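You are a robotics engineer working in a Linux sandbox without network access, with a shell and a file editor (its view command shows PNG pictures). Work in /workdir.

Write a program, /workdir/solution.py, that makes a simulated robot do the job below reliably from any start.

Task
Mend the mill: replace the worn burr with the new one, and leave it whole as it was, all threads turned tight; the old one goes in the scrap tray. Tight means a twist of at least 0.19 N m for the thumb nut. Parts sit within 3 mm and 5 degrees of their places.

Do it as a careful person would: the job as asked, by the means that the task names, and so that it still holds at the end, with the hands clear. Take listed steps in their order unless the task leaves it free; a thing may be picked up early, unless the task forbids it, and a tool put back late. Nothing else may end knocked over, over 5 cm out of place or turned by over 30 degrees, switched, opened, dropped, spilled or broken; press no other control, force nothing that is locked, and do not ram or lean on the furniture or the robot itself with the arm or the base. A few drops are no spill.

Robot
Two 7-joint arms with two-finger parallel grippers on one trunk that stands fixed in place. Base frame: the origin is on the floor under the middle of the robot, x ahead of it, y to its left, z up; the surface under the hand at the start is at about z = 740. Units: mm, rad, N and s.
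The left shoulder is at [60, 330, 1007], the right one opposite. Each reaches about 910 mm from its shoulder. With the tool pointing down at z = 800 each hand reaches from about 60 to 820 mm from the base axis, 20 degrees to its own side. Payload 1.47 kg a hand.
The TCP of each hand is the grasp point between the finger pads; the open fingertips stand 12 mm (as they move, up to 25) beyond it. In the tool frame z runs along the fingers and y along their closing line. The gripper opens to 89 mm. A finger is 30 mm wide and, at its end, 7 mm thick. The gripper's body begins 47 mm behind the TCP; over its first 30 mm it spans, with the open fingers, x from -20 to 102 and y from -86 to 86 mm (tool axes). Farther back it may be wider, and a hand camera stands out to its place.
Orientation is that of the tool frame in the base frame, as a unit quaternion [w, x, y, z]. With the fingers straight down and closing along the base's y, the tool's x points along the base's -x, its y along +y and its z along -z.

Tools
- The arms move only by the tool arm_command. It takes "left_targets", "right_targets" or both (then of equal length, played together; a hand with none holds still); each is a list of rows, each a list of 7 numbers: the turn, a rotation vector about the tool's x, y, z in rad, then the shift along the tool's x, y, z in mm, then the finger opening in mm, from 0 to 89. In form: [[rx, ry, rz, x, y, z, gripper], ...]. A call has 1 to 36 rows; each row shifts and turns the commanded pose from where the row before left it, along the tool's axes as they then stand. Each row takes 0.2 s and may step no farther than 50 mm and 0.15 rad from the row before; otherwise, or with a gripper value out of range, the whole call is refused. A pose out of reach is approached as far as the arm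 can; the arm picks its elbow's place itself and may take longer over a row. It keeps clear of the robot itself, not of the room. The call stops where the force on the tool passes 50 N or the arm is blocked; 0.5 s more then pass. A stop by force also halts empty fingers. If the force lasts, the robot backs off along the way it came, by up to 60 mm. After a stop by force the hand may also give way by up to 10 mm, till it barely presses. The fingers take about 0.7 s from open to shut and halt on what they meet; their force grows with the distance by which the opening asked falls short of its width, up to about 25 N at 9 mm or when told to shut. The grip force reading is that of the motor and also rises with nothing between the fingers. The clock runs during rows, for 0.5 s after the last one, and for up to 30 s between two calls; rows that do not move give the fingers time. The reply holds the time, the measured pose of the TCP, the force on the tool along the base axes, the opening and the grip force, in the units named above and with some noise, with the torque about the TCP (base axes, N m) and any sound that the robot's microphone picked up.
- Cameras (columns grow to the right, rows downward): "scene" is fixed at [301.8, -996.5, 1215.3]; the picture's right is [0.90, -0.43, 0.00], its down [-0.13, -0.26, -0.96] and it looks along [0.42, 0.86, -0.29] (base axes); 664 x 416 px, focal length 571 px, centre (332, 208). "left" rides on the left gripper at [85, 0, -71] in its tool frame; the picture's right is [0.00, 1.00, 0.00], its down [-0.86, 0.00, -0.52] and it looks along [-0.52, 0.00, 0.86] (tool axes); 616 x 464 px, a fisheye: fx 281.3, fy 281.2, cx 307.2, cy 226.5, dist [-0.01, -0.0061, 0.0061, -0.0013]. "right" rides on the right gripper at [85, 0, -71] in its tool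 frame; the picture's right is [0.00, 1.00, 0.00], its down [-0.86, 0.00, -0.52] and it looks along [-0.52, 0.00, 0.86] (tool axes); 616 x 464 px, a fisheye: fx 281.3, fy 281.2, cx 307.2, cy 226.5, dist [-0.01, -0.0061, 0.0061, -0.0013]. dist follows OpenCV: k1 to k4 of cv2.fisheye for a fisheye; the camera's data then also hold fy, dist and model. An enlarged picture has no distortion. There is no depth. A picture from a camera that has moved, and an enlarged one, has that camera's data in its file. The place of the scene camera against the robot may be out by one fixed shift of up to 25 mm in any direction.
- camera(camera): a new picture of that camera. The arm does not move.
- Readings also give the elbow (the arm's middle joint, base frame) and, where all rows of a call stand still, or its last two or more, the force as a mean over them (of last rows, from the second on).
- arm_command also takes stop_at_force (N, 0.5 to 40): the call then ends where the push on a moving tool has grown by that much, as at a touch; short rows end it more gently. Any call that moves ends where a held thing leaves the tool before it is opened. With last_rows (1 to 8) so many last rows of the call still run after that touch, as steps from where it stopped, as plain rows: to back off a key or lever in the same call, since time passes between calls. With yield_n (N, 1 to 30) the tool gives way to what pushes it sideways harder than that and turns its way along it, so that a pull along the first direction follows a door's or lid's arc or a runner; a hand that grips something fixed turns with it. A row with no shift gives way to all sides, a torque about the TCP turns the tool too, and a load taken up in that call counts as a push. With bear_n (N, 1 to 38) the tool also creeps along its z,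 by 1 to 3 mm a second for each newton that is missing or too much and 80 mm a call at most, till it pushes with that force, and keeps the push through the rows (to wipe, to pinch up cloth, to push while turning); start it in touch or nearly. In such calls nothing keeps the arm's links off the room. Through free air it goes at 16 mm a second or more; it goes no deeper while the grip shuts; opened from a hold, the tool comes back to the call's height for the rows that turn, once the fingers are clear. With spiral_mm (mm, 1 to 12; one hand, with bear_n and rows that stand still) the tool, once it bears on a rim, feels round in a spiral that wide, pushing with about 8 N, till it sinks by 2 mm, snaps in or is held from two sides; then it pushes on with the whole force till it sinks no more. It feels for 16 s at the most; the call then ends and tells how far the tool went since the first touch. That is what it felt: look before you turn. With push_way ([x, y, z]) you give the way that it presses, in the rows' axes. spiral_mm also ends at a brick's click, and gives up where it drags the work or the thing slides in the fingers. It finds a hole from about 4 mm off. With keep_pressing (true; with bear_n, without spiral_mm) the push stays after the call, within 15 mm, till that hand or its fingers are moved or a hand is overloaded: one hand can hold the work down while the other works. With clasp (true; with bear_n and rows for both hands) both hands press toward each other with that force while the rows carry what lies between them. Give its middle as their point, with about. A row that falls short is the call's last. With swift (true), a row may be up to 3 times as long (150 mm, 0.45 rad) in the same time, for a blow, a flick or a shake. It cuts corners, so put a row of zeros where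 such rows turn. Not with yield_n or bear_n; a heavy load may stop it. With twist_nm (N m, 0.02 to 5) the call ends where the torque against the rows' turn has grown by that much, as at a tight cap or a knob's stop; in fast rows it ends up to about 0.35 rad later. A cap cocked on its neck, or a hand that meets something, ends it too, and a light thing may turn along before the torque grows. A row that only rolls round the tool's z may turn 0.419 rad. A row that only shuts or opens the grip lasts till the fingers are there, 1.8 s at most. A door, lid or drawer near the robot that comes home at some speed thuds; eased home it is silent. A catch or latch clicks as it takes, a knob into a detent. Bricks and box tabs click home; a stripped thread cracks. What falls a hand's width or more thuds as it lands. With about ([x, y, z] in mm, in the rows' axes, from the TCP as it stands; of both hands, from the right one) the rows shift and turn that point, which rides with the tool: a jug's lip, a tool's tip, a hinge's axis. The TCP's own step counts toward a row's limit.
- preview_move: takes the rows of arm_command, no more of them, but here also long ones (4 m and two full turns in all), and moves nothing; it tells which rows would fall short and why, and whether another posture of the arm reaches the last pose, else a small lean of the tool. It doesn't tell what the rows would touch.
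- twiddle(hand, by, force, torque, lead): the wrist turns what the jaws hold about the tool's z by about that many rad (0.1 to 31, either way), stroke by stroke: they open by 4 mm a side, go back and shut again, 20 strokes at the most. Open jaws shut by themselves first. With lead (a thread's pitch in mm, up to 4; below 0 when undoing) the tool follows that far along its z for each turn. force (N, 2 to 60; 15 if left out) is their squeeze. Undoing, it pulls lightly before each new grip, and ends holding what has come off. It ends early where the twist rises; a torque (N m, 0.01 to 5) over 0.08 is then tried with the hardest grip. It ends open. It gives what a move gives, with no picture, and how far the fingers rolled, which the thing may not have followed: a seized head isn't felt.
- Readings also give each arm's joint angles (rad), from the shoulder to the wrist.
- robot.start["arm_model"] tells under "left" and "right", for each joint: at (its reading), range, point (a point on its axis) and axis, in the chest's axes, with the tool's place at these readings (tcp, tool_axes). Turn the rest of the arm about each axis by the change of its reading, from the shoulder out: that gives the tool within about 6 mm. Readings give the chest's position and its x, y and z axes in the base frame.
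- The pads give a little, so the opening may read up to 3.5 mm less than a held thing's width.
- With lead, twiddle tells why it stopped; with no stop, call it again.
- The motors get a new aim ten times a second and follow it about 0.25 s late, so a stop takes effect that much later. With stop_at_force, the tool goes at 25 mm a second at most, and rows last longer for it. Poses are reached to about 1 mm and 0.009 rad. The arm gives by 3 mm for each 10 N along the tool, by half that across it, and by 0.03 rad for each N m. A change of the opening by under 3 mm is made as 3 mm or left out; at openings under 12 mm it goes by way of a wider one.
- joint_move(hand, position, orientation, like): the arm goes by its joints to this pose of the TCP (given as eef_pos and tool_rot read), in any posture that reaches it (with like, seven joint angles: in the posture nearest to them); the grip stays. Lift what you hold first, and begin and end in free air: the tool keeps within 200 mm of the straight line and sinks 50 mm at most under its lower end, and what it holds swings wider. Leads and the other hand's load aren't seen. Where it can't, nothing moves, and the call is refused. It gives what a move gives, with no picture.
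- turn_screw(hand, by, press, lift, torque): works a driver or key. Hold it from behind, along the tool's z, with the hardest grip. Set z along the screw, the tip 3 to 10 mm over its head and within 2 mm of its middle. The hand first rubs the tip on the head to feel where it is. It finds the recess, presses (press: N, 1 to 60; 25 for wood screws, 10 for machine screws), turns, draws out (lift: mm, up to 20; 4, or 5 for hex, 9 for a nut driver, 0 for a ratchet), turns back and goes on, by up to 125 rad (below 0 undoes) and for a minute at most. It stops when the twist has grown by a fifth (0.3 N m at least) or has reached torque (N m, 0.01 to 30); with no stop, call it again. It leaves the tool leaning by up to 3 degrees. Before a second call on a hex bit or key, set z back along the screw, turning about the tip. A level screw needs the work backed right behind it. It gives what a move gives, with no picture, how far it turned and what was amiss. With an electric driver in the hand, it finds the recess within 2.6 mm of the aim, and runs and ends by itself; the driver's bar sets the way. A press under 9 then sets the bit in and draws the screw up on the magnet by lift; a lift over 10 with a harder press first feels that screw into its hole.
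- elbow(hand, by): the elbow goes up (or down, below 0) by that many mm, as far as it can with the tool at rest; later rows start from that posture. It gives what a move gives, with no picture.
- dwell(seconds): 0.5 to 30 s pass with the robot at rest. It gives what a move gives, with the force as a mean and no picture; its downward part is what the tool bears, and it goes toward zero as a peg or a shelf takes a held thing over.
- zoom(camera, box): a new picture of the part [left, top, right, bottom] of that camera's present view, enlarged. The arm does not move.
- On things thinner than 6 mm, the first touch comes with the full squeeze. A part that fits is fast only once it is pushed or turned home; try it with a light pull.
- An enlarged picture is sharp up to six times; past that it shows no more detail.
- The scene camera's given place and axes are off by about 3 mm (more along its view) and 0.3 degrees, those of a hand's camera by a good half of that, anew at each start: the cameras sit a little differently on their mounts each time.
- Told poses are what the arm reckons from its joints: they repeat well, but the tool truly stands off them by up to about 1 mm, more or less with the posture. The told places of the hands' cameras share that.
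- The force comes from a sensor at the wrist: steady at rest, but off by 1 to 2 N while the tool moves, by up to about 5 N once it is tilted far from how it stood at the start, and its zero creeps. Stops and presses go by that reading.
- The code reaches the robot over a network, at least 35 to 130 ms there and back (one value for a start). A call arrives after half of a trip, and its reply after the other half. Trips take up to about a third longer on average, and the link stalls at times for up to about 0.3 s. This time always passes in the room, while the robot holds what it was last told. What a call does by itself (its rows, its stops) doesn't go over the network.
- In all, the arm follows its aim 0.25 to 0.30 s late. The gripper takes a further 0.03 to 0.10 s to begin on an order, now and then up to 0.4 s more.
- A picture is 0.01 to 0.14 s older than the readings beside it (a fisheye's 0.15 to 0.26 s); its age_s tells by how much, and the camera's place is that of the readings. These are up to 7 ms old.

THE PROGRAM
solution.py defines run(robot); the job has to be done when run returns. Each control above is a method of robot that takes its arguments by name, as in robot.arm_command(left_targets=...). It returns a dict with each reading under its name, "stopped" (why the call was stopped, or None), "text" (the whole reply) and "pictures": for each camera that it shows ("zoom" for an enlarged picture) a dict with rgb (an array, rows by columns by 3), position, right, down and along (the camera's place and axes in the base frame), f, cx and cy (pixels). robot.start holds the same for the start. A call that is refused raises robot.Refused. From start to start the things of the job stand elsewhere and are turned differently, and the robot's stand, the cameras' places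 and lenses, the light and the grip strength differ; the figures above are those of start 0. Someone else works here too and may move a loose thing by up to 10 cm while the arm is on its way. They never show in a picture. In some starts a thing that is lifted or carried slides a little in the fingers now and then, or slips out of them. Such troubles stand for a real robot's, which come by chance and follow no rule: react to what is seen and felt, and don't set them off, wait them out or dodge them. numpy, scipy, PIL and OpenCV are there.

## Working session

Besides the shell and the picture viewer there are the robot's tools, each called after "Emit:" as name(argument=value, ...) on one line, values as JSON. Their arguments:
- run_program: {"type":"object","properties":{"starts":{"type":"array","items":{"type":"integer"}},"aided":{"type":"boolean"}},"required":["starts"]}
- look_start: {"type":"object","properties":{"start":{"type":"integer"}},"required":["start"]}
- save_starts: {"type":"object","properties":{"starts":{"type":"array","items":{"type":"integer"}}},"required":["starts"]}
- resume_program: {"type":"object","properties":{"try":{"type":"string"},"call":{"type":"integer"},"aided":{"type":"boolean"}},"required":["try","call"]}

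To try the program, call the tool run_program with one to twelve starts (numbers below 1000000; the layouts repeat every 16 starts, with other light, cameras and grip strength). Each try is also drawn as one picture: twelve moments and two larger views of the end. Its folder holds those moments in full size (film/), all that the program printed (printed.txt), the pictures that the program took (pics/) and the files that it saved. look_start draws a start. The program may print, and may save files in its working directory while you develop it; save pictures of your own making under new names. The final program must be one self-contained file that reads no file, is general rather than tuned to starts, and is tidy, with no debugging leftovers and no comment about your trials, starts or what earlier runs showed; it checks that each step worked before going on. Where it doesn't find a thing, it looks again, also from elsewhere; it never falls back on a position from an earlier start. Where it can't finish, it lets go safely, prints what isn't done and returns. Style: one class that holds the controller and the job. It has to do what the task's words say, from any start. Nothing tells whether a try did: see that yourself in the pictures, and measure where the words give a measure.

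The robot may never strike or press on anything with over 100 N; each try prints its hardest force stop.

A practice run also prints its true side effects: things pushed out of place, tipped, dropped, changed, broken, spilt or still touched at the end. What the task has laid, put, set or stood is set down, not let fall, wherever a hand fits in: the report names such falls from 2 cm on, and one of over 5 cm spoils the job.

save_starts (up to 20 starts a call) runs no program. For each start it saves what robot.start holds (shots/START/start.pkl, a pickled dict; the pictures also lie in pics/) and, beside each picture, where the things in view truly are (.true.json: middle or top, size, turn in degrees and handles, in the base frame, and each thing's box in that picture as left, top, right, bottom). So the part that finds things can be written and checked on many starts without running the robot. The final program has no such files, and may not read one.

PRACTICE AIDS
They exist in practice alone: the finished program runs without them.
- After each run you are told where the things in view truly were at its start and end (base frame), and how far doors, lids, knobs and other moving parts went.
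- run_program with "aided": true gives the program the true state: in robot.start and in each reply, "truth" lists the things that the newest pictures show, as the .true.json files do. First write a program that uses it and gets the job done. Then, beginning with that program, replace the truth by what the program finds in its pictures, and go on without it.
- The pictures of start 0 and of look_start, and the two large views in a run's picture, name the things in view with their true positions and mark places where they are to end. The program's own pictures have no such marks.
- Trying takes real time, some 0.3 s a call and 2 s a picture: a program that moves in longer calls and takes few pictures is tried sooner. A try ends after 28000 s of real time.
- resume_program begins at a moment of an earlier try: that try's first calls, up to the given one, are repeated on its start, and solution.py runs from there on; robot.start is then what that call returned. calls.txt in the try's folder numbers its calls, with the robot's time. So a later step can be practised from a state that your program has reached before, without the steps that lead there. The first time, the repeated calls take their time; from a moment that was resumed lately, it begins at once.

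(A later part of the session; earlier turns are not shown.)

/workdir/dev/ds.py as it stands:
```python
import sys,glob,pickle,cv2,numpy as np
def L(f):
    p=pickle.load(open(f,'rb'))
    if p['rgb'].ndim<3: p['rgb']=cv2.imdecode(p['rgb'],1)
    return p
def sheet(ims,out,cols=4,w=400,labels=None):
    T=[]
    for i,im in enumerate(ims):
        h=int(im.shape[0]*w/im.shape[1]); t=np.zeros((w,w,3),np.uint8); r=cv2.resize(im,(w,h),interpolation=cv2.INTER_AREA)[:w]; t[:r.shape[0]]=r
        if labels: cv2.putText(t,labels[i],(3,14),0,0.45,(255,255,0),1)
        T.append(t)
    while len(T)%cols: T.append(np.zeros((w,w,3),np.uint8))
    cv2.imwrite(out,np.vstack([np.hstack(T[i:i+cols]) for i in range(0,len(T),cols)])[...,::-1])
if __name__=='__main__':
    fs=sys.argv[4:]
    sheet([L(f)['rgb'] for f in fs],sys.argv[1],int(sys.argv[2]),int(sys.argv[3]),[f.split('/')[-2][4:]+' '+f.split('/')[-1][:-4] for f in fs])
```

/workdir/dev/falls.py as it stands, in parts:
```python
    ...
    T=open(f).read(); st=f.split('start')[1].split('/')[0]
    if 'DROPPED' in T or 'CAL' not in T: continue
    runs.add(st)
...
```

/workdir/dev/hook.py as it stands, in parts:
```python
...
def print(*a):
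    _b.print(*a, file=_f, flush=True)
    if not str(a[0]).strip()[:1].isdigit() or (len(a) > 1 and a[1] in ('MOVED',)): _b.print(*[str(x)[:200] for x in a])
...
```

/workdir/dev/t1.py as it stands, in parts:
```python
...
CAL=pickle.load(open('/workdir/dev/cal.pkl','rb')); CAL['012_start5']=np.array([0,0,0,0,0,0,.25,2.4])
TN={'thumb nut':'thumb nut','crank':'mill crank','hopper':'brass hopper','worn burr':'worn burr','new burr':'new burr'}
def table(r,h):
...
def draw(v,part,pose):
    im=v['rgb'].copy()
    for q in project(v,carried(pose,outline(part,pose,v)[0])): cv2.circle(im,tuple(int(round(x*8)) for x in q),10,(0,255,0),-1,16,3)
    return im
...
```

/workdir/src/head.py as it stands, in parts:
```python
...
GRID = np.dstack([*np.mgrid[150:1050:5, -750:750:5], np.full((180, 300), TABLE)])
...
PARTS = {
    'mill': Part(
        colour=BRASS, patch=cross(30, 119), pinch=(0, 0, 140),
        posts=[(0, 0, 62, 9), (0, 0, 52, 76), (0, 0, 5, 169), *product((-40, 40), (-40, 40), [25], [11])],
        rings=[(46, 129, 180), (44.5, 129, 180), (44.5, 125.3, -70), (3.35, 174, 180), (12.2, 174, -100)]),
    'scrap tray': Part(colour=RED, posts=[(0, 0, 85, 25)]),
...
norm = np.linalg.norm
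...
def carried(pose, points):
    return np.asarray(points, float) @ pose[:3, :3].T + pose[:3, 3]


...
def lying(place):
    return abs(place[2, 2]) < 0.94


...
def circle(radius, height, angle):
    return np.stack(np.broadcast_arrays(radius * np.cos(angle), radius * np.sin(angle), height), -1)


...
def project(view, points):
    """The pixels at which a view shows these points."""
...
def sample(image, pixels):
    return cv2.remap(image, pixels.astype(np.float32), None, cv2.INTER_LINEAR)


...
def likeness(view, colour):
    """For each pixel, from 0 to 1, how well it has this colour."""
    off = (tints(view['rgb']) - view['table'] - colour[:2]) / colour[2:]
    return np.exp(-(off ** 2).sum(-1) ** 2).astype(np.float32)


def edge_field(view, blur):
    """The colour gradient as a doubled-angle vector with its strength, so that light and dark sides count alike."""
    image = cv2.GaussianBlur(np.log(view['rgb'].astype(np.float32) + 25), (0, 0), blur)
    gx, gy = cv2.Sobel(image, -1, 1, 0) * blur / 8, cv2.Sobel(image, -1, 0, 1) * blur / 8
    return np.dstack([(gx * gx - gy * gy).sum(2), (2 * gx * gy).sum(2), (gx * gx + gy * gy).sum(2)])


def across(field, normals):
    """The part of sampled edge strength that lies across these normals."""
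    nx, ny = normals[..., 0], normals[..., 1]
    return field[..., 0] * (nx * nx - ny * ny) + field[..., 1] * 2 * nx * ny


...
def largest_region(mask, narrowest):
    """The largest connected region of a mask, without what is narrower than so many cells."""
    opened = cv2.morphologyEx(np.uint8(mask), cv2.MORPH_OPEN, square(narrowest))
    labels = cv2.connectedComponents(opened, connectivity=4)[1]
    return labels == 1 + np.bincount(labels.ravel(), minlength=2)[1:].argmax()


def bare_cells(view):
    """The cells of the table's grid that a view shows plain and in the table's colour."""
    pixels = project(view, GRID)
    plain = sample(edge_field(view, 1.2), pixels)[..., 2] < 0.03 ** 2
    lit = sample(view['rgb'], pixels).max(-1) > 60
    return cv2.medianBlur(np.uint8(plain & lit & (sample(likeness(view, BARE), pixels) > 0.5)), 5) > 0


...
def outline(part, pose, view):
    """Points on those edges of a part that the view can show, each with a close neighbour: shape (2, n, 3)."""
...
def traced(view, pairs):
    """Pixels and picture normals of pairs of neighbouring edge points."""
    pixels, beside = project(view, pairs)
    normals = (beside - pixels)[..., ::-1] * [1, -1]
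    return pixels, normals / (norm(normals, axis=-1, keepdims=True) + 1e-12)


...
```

```bash
cd /workdir; sed -i "s/if 'DROPPED' in T or 'CAL' not in T: continue/if 'DROPPED' in T or not re.search(r'mill (\\\\S+ \\\\S+) yaw',T): continue/" dev/falls.py; python dev/falls.py | sort -k2,3 | cut -c1-120
```

```text
023_start4   crank      t   2.0 from mill 167 z  207 end (array([-171.,    2.]), '90')
030_start4   new burr   t   1.8 from mill 218 z  215 end (array([  64., -220.]), '0')
024_start20  crank      t   1.4 from mill 168 z  139 end (array([ -17., -153.]), '0')
024_start20  crank      t   3.4 from mill  38 z  210 end (array([-59., -79.]), '90')
024_start29  crank      t   4.4 from mill 168 z  208 end (array([-149.,    9.]), '88')
024_start31  crank      t   3.7 from mill 128 z  208 end (array([-213., -158.]), '0')
027_start36  crank      t   1.5 from mill 168 z  140 end (array([-173.,  -75.]), '79')
030_start48  crank      t   1.8 from mill 152 z  206 end (array([-95.,  88.]), '74')
031_start56  crank      t   4.7 from mill 184 z  207 end (array([-146.,   26.]), '78')
035_start70  crank      t   1.3 from mill 224 z  126 end (array([-149., -164.]), '0')
035_start70  crank      t   2.0 from mill 190 z  208 end (array([ -28., -226.]), '80')
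035_start70  crank      t  48.1 from mill 221 z   42 end (array([-149., -165.]), '0')
027_start18  hopper     t  36.0 from mill  45 z  172 end None
030_start46  hopper     t   4.8 from mill 302 z  240 end (array([-143., -246.]), '0')
031_start43  hopper     t   4.0 from mill 110 z  243 end (array([ -26., -156.]), '0')
031_start59  hopper     t   4.3 from mill  94 z  243 end None
031_start59  hopper     t   7.3 from mill 310 z  189 end (array([ -12., -256.]), '0')
024_start29  new burr   t   1.7 from mill 209 z  228 end (array([-149., -200.]), '0')
030_start43  new burr   t   1.8 from mill 139 z  241 end (array([ 236., -159.]), '101')
031_start52  new burr   t   2.2 from mill 218 z  241 end (array([-173.,   27.]), '0')
035_start59  new burr   t   2.5 from mill 132 z  240 end (array([-17., -88.]), '106')
024_start28  thumb nut  t   1.6 from mill 171 z  176 end (array([-131.,  110.]), '0')
024_start30  thumb nut  t   5.4 from mill 176 z   66 end (array([-140.,   50.]), '0')
027_start35  thumb nut  t   3.6 from mill 167 z  207 end (array([-154.,   58.]), '0')
031_start51  thumb nut  t   3.5 from mill 167 z  208 end (array([-88., -57.]), '88')
031_start57  thumb nut  t   1.4 from mill 169 z  161 end (array([-168.,  203.]), '0')
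035_start63  thumb nut  t   3.0 from mill 141 z  209 end (array([-162.,  205.]), '90')
035_start64  thumb nut  t   3.1 from mill 147 z  207 end (array([-132.,  212.]), '89')
024_start20  worn burr  t   1.6 from mill 277 z  102 end (array([-204.,  177.]), '0')
024_start30  worn burr  t   4.0 from mill 269 z   85 end (array([-274., -137.]), '0')
024_start30  worn burr  t   4.1 from mill 281 z  241 end (array([-319., -130.]), '105')
027_start18  worn burr  t   0.9 from mill 268 z  101 end (array([-251.,   89.]), '0')
030_start47  worn burr  t   2.1 from mill 295 z  110 end (array([-249.,  130.]), '107')
031_start43  worn burr  t  37.0 from mill   1 z  147 end None
031_start54  worn burr  t   2.6 from mill 225 z  132 end (array([-151.,  147.]), '107')
031_start54  worn burr  t   7.0 from mill 256 z  189 end (array([-365.,  -48.]), '106')
031_start54  worn burr  t  48.8 from mill 295 z   75 end (array([-290.,   43.]), '0')
031_start59  worn burr  t  44.8 from mill   1 z  203 end None
035_start52  worn burr  t   2.4 from mill 260 z  109 end (array([-119.,  143.]), '105')
035_start52  worn burr  t   3.7 from mill 186 z  241 end (array([-131.,   36.]), '107')
54 starts
```

View /workdir/pics/s1.png

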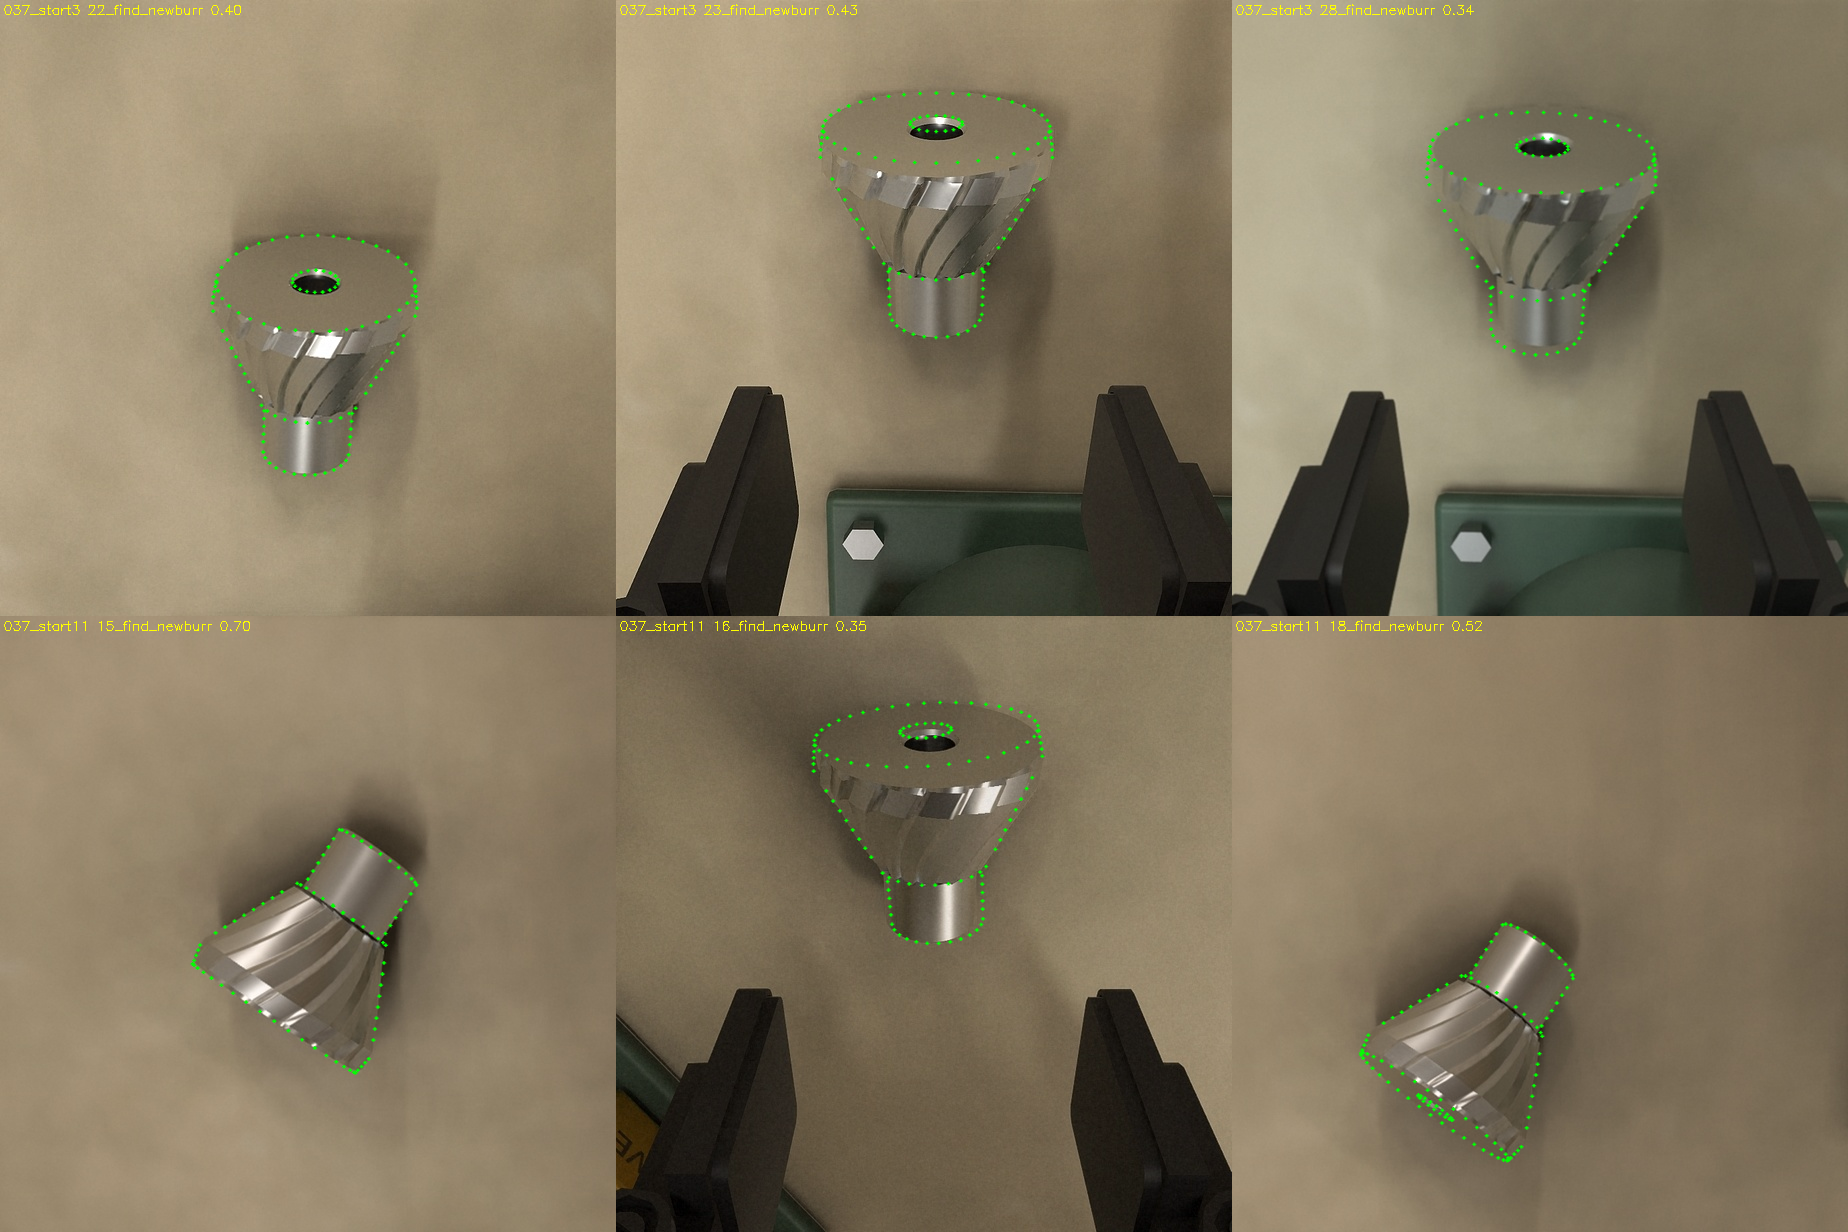

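```bash
cd /workdir/dev; cat > t20.py <<'E'
from t1 import *
import head, multiprocessing as mp
TN2={'crank':'mill crank','hopper':'brass hopper'}
CEN={'crank': (43, 0, 19), 'thumb nut': (0, 0, 8.5), 'hopper': (0, 0, 30)}
def one(f):
    v=L(f); n=v['name']; p=v['found']
    if n not in PARTS or not lying(p): return None
    t=v['truth'].get(TN2.get(n,n))
    if not t: return None
    err=norm(carried(p,CEN.get(n,(0,0,23)))-t['centre']); tl=np.degrees(np.arccos(p[2,2]))
    good=err<7 and abs(tl-t['tilt'])<15
    if not good and err<45: return None
    part=PARTS[n]; pixels,normals=traced(v,carried(p,outline(part,p,v))); sc=v['f']/norm((p-v['pose'])[:3,3])
    w=(normals@circle(1,0,np.radians(np.arange(0,180,15)))[:,:2].T)**2
    tint=sample(likeness(v,part.colour),project(v,carried(p,part.patch))[None]).mean()
    out=[]
    for blur in (.3,.5):
      fld=edge_field(v,max(.9,blur*sc)); fd=sample(fld,pixels[None])
      for fl in (.025,.015,.008):
        s=across(fd,normals)/(fd[...,2]+fl**2); out+=[min(s.mean()-max(0,.35-tint),(s@w/w.sum(0)).min()+.05)]
    return f,n,good,v['score'],out,np.sqrt(np.median(fld[...,2]))
fs=[f for f in sorted(glob.glob('../runs/03[0-7]*/*_find_*.pkl')) if 'around' not in f]
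R=[r for r in mp.Pool(8).map(one,fs,20) if r]; pickle.dump(R,open('t20.pkl','wb'))
for n in sorted({r[1] for r in R}):
    P=np.array([r[4] for r in R if r[1]==n and r[2]]); N=np.array([r[4] for r in R if r[1]==n and not r[2]])
    print(n,len(P),len(N))
    if len(P): print('  pos 0/5/20/50%\n',np.percentile(P,[0,5,20,50],axis=0))
    if len(N): print('  neg 90/97/99/100%\n',np.percentile(N,[90,97,99,100],axis=0))
print(np.percentile([r[5] for r in R],[5,50,95])*100)
E
time python t20.py; nproc
```

```text
crank 8 0
  pos 0/5/20/50%
 [[0.64 0.68 0.7  0.64 0.68 0.7 ]
 [0.65 0.69 0.7  0.65 0.69 0.7 ]
 [0.67 0.7  0.72 0.67 0.7  0.72]
 [0.71 0.74 0.76 0.71 0.74 0.76]]
hopper 5 3
  pos 0/5/20/50%
 [[0.61 0.61 0.6  0.6  0.59 0.58]
 [0.61 0.62 0.61 0.61 0.6  0.59]
 [0.63 0.64 0.64 0.64 0.64 0.63]
 [0.66 0.69 0.7  0.67 0.68 0.69]]
  neg 90/97/99/100%
 [[0.25 0.27 0.29 0.27 0.29 0.3 ]
 [0.26 0.28 0.29 0.27 0.29 0.3 ]
 [0.26 0.28 0.29 0.27 0.29 0.31]
 [0.26 0.28 0.29 0.27 0.29 0.31]]
new burr 137 672
  pos 0/5/20/50%
 [[0.3  0.34 0.37 0.32 0.34 0.35]
 [0.35 0.39 0.42 0.37 0.41 0.45]
 [0.46 0.51 0.56 0.47 0.53 0.56]
 [0.51 0.57 0.62 0.53 0.59 0.62]]
  neg 90/97/99/100%
 [[0.31 0.35 0.36 0.34 0.36 0.38]
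 [0.37 0.39 0.42 0.4  0.42 0.45]
 [0.39 0.43 0.47 0.43 0.47 0.48]
 [0.48 0.5  0.52 0.49 0.5  0.54]]
thumb nut 19 2
  pos 0/5/20/50%
 [[0.6  0.63 0.64 0.59 0.6  0.61]
 [0.62 0.64 0.65 0.61 0.62 0.62]
 [0.66 0.68 0.69 0.66 0.67 0.67]
 [0.72 0.73 0.74 0.76 0.77 0.78]]
  neg 90/97/99/100%
 [[ 0.11  0.1   0.1   0.06  0.03 -0.02]
 [ 0.14  0.14  0.13  0.09  0.05 -0.  ]
 [ 0.15  0.15  0.13  0.1   0.06  0.  ]
 [ 0.16  0.15  0.14  0.1   0.06  0.01]]
worn burr 24 2
  pos 0/5/20/50%
 [[0.57 0.6  0.63 0.6  0.63 0.64]
 [0.64 0.67 0.69 0.67 0.71 0.72]
 [0.66 0.71 0.73 0.7  0.73 0.76]
 [0.72 0.76 0.78 0.79 0.81 0.82]]
  neg 90/97/99/100%
 [[-0.1  -0.06 -0.03 -0.06 -0.03 -0.01]
 [-0.09 -0.04 -0.01 -0.05 -0.02  0.  ]
 [-0.08 -0.04 -0.01 -0.04 -0.01  0.01]
 [-0.08 -0.04 -0.01 -0.04 -0.01  0.01]]
[0.38 0.65 1.07]
2
real	0m43.877s
user	1m13.784s
sys	0m11.518s
```

```bash
cd /workdir; python - <<'E'
import glob,re,numpy as np
num=lambda s:np.array([float(x) for x in re.findall(r'-?\d+\.?\d*',s)])
out=[]
for f in sorted(glob.glob('runs/03[0-7]*/log.txt')):
    L=open(f).read().split('\n')
    for i,l in enumerate(L):
        m=re.search(r'(\d+) find (.*) span \d+ score (\S+) at \[(.*?)\] tilt (\d+) .*? c?err \[(.*?)\]',l)
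        if m and norm_ok(m) if False else m:
            if np.linalg.norm(num(m[6]))>45 and float(m[3])>.22 and 'could_lie' not in L[i+1] and num(m[4])[2]<790: out.append((float(m[3]),m[2],int(m[5])>20,num(m[4])[:2],f[5:-8],m[1]))
for o in sorted(out,key=lambda o:-o[0])[:30]: print(o)
print(len(out))
E
```

```text
(0.57, 'new burr', True, array([ 870.2, -259.3]), '030_start43', '268')
(0.57, 'new burr', True, array([ 860.6, -361.7]), '030_start43', '388')
(0.57, 'new burr', True, array([ 863.4, -361.7]), '030_start43', '449')
(0.57, 'new burr', False, array([455.3,  16.5]), '031_start52', '164')
(0.57, 'new burr', False, array([455.2,  16.7]), '031_start52', '234')
(0.56, 'new burr', True, array([ 908.6, -264.5]), '030_start43', '236')
(0.56, 'new burr', True, array([ 228.7, -720.8]), '030_start43', '302')
(0.56, 'new burr', True, array([ 862.9, -361.9]), '030_start43', '368')
(0.56, 'new burr', True, array([ 862.3, -361. ]), '030_start43', '379')
(0.56, 'new burr', True, array([ 861.8, -361.6]), '030_start43', '398')
(0.56, 'new burr', True, array([ 861.4, -361.5]), '030_start43', '412')
(0.56, 'new burr', True, array([ 860.9, -361.3]), '030_start43', '421')
(0.56, 'new burr', True, array([ 862.7, -361.9]), '030_start43', '430')
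(0.56, 'new burr', True, array([ 862.3, -361.6]), '030_start43', '440')
(0.56, 'new burr', False, array([455.4,  16.6]), '031_start52', '260')
(0.56, 'new burr', False, array([455.7,  17. ]), '031_start52', '328')
(0.56, 'new burr', True, array([425.1, 587.9]), '035_start59', '246')
(0.55, 'new burr', True, array([ 917.1, -268.1]), '030_start43', '170')
(0.55, 'new burr', True, array([ 858.8, -362.9]), '030_start43', '235')
(0.55, 'new burr', True, array([ 859. , -362.7]), '030_start43', '267')
(0.55, 'new burr', True, array([ 915.8, -267.3]), '030_start43', '271')
(0.55, 'new burr', True, array([ 865.8, -361.7]), '030_start43', '275')
(0.55, 'new burr', True, array([ 229.1, -653.6]), '030_start43', '343')
(0.55, 'new burr', True, array([ 877.9, -259.4]), '030_start43', '470')
(0.55, 'new burr', False, array([455.4,  17.1]), '031_start52', '135')
(0.55, 'new burr', False, array([455.5,  16.8]), '031_start52', '299')
(0.55, 'new burr', True, array([322.4, 553.9]), '035_start59', '265')
(0.55, 'new burr', True, array([415. , 586.2]), '037_start11', '154')
(0.54, 'new burr', True, array([ 858.9, -362.5]), '030_start43', '55')
(0.54, 'new burr', True, array([ 228.9, -660. ]), '030_start43', '90')
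493
```

```bash
cd /workdir/dev; python - <<'E'
from t1 import *
import re
R=pickle.load(open('t20.pkl','rb')); out=[]
for f,n,good,s,o,_ in R:
    if n!='new burr' or good or f.split('/')[2][:3] in('030',): continue
    Lg=open(f.rsplit('/',1)[0]+'/log.txt').read().split('\n'); k=f.split('/')[-1].split('_')[0]
    i=[i for i,l in enumerate(Lg) if re.search(r'\s%s find '%k,l)][0]
    if 'could_lie' in Lg[i+1]: continue
    out.append((o[1],o[0],f))
out.sort(reverse=True); print(len(out))
for o in out[:12]: print('%.2f %.2f'%o[:2],o[2],L(o[2])['found'][:2,3])
sheet([draw(L(o[2]),PARTS['new burr'],L(o[2])['found']) for o in out[:12]],'../pics/s1.png',4,400,['%.2f %.2f'%o[:2] for o in out[:12]])
E
```

```text
345
0.50 0.47 ../runs/037_start11/154_find_newburr.pkl [415.05 586.22]
0.47 0.42 ../runs/031_start52/108_find_newburr.pkl [ 365.04 -696.24]
0.45 0.42 ../runs/037_start3/100_find_newburr.pkl [ 322.12 -749.93]
0.44 0.39 ../runs/037_start3/99_find_newburr.pkl [ 321.62 -750.46]
0.42 0.40 ../runs/037_start10/148_find_newburr.pkl [255.45 658.  ]
0.42 0.39 ../runs/037_start10/113_find_newburr.pkl [ 321.25 -700.41]
0.42 0.39 ../runs/037_start3/104_find_newburr.pkl [ 302.38 -765.12]
0.41 0.38 ../runs/035_start59/265_find_newburr.pkl [322.44 553.9 ]
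0.41 0.36 ../runs/031_start52/92_find_newburr.pkl [ 316.02 -700.38]
0.40 0.36 ../runs/037_start10/132_find_newburr.pkl [268.07 652.39]
0.40 0.37 ../runs/037_start11/171_find_newburr.pkl [463.09 550.16]
0.40 0.35 ../runs/037_start11/138_find_newburr.pkl [387.85 587.09]
```

View /workdir/pics/s1.png

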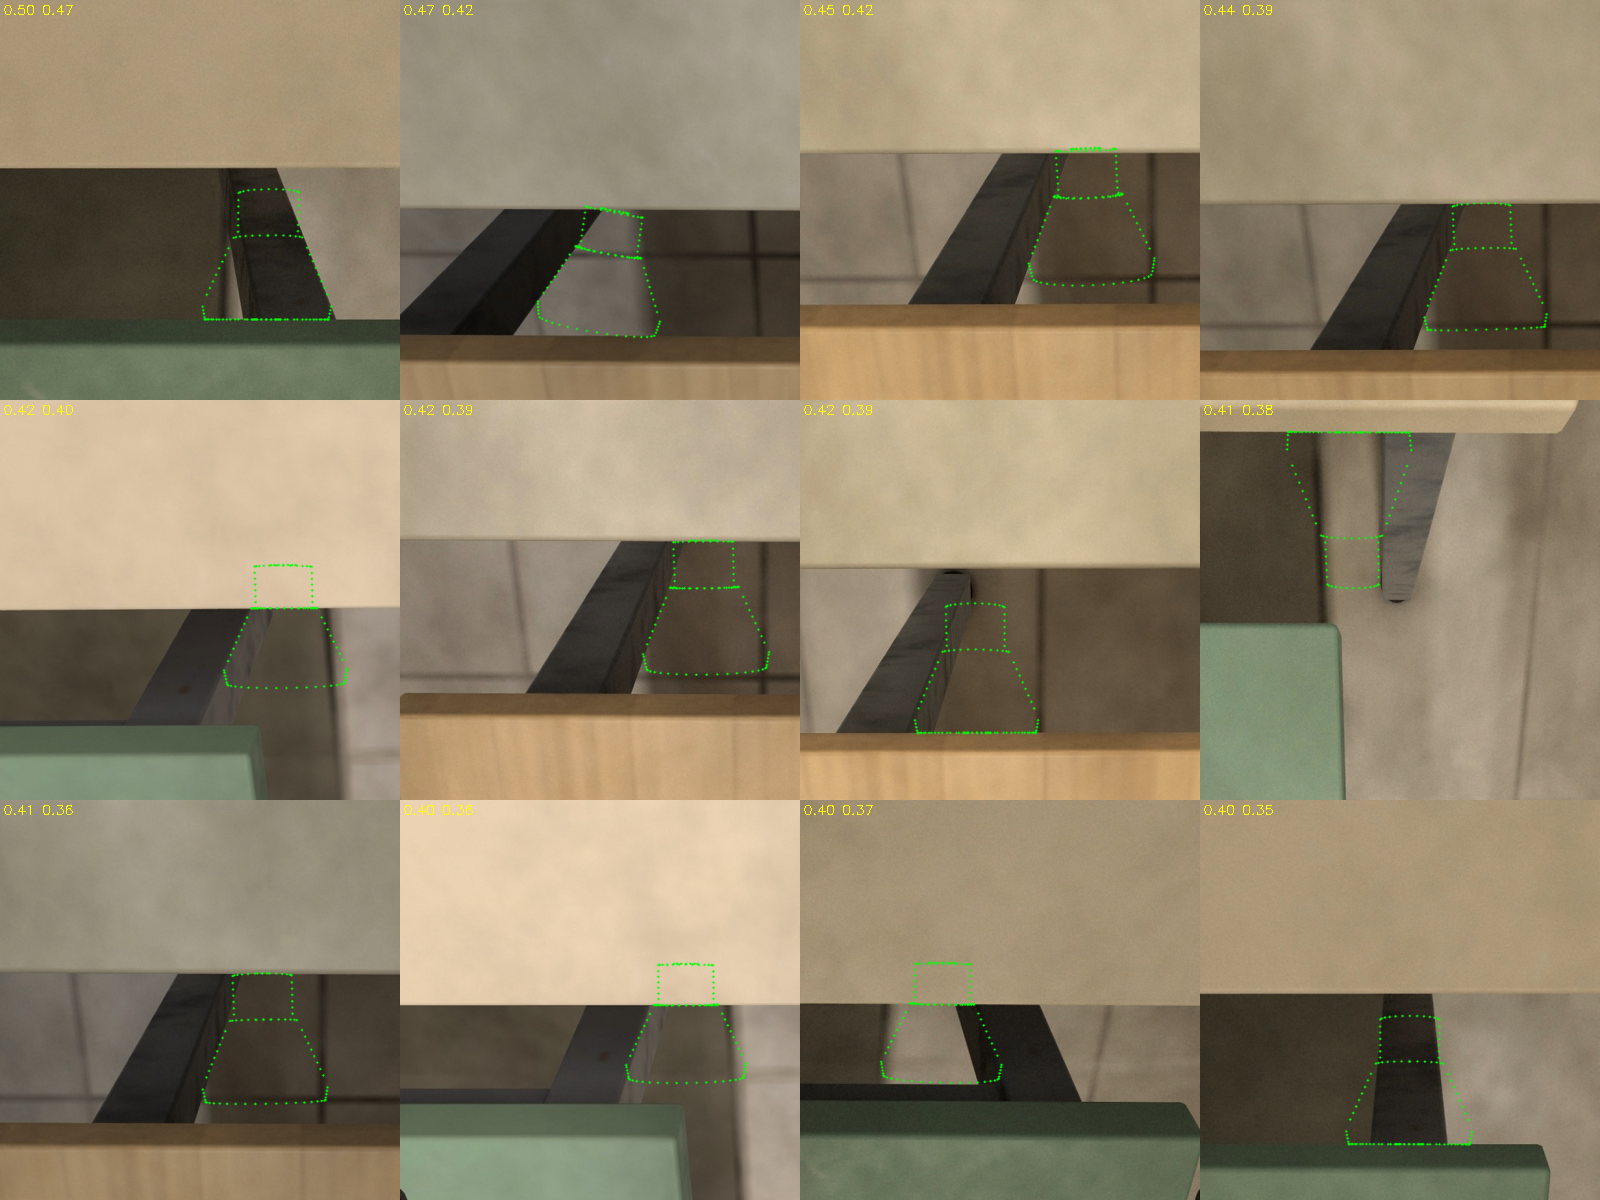

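```bash
cd /workdir/dev; python - <<'E'
from t1 import *
import re,os
R=pickle.load(open('t20.pkl','rb')); P=[];N=[]
for f,n,good,s,o,_ in R:
    d=f.rsplit('/',1)[0]
    if f.split('/')[2][:3] in('030',) or not os.path.exists(d+'/bare.png'): continue
    Lg=open(d+'/log.txt').read().split('\n'); k=f.split('/')[-1].split('_')[0]
    i=[i for i,l in enumerate(Lg) if re.search(r'\s%s find '%k,l)][0]
    if 'could_lie' in Lg[i+1] and not good: continue
    bare=cv2.imread(d+'/bare.png',0)[::-1,::-1]>0; p=L(f)['found']; h=carried(p,PARTS[n].heart)
    dist=norm(GRID[...,:2]-h[:2],axis=-1)
    (P if good else N).append((o[1],o[0],(bare&(dist<50)).sum()/314,(bare&(dist<25)).sum()/78.5,f,h))
print('pos low share');[print('%.2f %.2f %.2f %.2f'%r[:4],*r[4:]) for r in sorted(P,key=lambda r:r[3])[:6]]
print('pos low score');[print('%.2f %.2f %.2f %.2f'%r[:4],*r[4:]) for r in sorted(P,key=lambda r:r[0])[:8]]
print('neg');[print('%.2f %.2f %.2f %.2f'%r[:4],*r[4:]) for r in sorted([r for r in N if r[3]>.5],key=lambda r:-r[0])[:25]]
E
```

```text
pos low share
0.52 0.45 0.69 0.80 ../runs/035_start59/105_find_newburr.pkl [ 644.86 -189.36  759.12]
0.52 0.46 0.69 0.80 ../runs/035_start59/75_find_newburr.pkl [ 644.82 -189.57  759.37]
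0.54 0.48 0.69 0.82 ../runs/035_start59/63_find_newburr.pkl [ 644.5  -189.34  759.15]
0.53 0.47 0.69 0.83 ../runs/035_start59/67_find_newburr.pkl [ 644.4  -189.42  759.07]
0.53 0.47 0.70 0.83 ../runs/035_start59/71_find_newburr.pkl [ 644.53 -189.5   758.99]
0.53 0.47 0.70 0.83 ../runs/035_start59/79_find_newburr.pkl [ 644.48 -189.53  759.2 ]
pos low score
0.34 0.30 0.72 0.87 ../runs/035_start59/84_find_newburr.pkl [ 646.92 -190.66  758.74]
0.34 0.32 0.73 0.92 ../runs/035_start59/44_find_newburr.pkl [ 646.35 -192.1   759.77]
0.35 0.33 0.75 0.96 ../runs/037_start7/154_find_newburr.pkl [ 613.25 -197.24  758.39]
0.36 0.32 1.00 1.02 ../runs/037_start11/19_find_newburr.pkl [ 514.01 -141.89  756.63]
0.37 0.33 1.00 1.02 ../runs/037_start7/39_find_newburr.pkl [367.39  -3.72 761.07]
0.38 0.35 1.01 1.03 ../runs/037_start3/28_find_newburr.pkl [598.35  76.47 757.65]
0.38 0.35 1.01 1.03 ../runs/037_start3/32_find_newburr.pkl [598.46  76.52 757.65]
0.39 0.34 1.01 1.01 ../runs/037_start11/16_find_newburr.pkl [ 513.83 -141.4   756.61]
neg
0.50 0.47 0.60 0.69 ../runs/037_start11/154_find_newburr.pkl [415.   567.55 760.37]
0.45 0.42 0.77 0.97 ../runs/037_start3/100_find_newburr.pkl [ 321.49 -730.25  755.75]
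0.44 0.39 0.76 0.96 ../runs/037_start3/99_find_newburr.pkl [ 321.12 -731.46  759.18]
0.42 0.40 1.00 0.97 ../runs/037_start10/148_find_newburr.pkl [255.36 639.56 761.08]
0.42 0.39 0.72 0.84 ../runs/037_start10/113_find_newburr.pkl [ 321.03 -680.87  756.76]
0.42 0.39 0.59 0.68 ../runs/037_start3/104_find_newburr.pkl [ 302.31 -745.91  758.34]
0.41 0.38 0.94 0.99 ../runs/035_start59/265_find_newburr.pkl [322.48 573.26 757.71]
0.41 0.36 0.66 0.68 ../runs/031_start52/92_find_newburr.pkl [ 315.82 -681.22  758.56]
0.40 0.36 1.00 0.99 ../runs/037_start10/132_find_newburr.pkl [268.05 634.81 763.32]
0.40 0.37 0.77 0.88 ../runs/037_start11/171_find_newburr.pkl [462.98 532.58 763.32]
0.40 0.35 0.67 0.84 ../runs/037_start11/138_find_newburr.pkl [387.77 568.37 760.2 ]
0.39 0.30 0.74 0.97 ../runs/037_start11/49_find_newburr.pkl [ 204.68 -271.55  757.16]
0.39 0.37 0.79 0.93 ../runs/037_start7/94_find_newburr.pkl [266.87 559.11 760.18]
0.39 0.36 0.90 0.99 ../runs/037_start3/62_find_newburr.pkl [ 224.54 -718.44  754.59]
0.38 0.32 0.75 0.94 ../runs/037_start3/87_find_newburr.pkl [ 346.34 -733.57  758.01]
0.38 0.34 0.88 0.99 ../runs/037_start10/135_find_newburr.pkl [435.67 661.34 756.43]
0.38 0.35 0.59 0.68 ../runs/037_start3/110_find_newburr.pkl [ 302.23 -745.96  758.35]
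0.37 0.35 0.77 0.96 ../runs/037_start3/94_find_newburr.pkl [ 208.71 -730.91  755.73]
0.37 0.32 0.74 0.96 ../runs/037_start10/159_find_newburr.pkl [407.15 673.55 759.3 ]
0.37 0.34 0.59 0.51 ../runs/031_start52/105_find_newburr.pkl [ 212.82 -701.67  759.68]
0.36 0.37 0.50 0.51 ../runs/037_start11/179_find_newburr.pkl [412.04 576.73 759.56]
0.36 0.35 0.76 0.94 ../runs/037_start3/118_find_newburr.pkl [ 214.65 -730.51  757.69]
0.36 0.30 1.01 0.99 ../runs/035_start59/128_find_newburr.pkl [ 202.93 -642.46  756.44]
0.36 0.34 0.87 0.98 ../runs/037_start10/93_find_newburr.pkl [ 266.39 -679.81  756.93]
0.36 0.30 0.87 1.02 ../runs/037_start3/85_find_newburr.pkl [ 256.87 -722.04  757.9 ]
```

```bash
cd /workdir/dev; python - <<'E'
from t1 import *
import re,os
R=pickle.load(open('t20.pkl','rb')); N=[]
for f,n,good,s,o,_ in R:
    d=f.rsplit('/',1)[0]
    if good or f.split('/')[2][:3] in('030',) or not os.path.exists(d+'/bare.png'): continue
    Lg=open(d+'/log.txt').read().split('\n'); k=f.split('/')[-1].split('_')[0]
    i=[i for i,l in enumerate(Lg) if re.search(r'\s%s find '%k,l)][0]
    if 'could_lie' in Lg[i+1]: continue
    bare=cv2.imread(d+'/bare.png',0)[::-1,::-1]>0; p=L(f)['found']; h=carried(p,PARTS[n].heart)
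    dist=norm(GRID[...,:2]-h[:2],axis=-1)
    if h[0]>240 and -620<h[1]<500: N.append((o[0],(bare&(dist<50)).sum()/314,f,h))
N.sort(key=lambda r:-r[0]); print(len(N))
[print('%.2f %.2f'%r[:2],*r[2:]) for r in N[:14]]
E
```

```text
87
0.34 0.29 ../runs/031_start52/114_find_newburr.pkl [ 785.98 -312.58  759.02]
0.34 0.43 ../runs/031_start52/212_find_newburr.pkl [588.93  41.39 753.82]
0.31 0.44 ../runs/037_start7/45_find_newburr.pkl [ 857.83 -524.89  762.72]
0.31 0.43 ../runs/031_start52/229_find_newburr.pkl [588.77  41.14 753.82]
0.30 1.00 ../runs/037_start7/149_find_newburr.pkl [ 616.63 -254.17  759.91]
0.29 1.01 ../runs/037_start10/193_find_newburr.pkl [ 606.88 -157.13  758.36]
0.29 0.42 ../runs/031_start52/341_find_newburr.pkl [589.35  41.82 753.88]
0.29 1.01 ../runs/037_start11/249_find_newburr.pkl [ 654.23 -247.63  759.91]
0.29 0.99 ../runs/037_start10/44_find_newburr.pkl [ 608.13 -149.58  759.18]
0.28 0.22 ../runs/037_start11/237_find_newburr.pkl [ 841.27 -292.66  757.86]
0.28 0.99 ../runs/037_start7/33_find_newburr.pkl [ 610.67 -265.78  759.73]
0.28 0.19 ../runs/037_start3/291_find_newburr.pkl [ 782.79 -446.68  754.19]
0.28 0.22 ../runs/037_start11/226_find_newburr.pkl [ 841.7  -292.77  757.  ]
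0.27 1.01 ../runs/037_start3/41_find_newburr.pkl [ 641.12 -198.73  761.25]
```

```bash
cd /workdir/dev && cat > e1.py <<'E'
from ed import *
J("""        self.bare |= largest_region(bare_cells(view), 11)
""", """        if not self.upset:
            self.bare |= largest_region(bare_cells(view), 11)
""")
J('''"""Gives the whole view and notes where the table shows bare; the first look also gives its colour."""''',
  '''"""Gives the whole view and, unless searching, notes where the table shows bare and what its colour is."""''')
J("axis=-1) < 50)).sum() > 50", "axis=-1) < 50)).sum() > (130 if lying(place) else 50)")
J("0.75 if not likely else 0.4 if lying(pose) else 0.52", "0.75 if not likely else 0.3 if lying(pose) else 0.52")
E
PYTHONPATH=. python e1.py; cd ..; (cat src/head.py src/job.py dev/hook.py; echo "SEED=1; N=5; FIRST=['thumb nut','crank','hopper']; NAMES=['new burr','worn burr']"; cat dev/lay.py) > solution.py; python -c "import solution"
```

```text
(no output)
```

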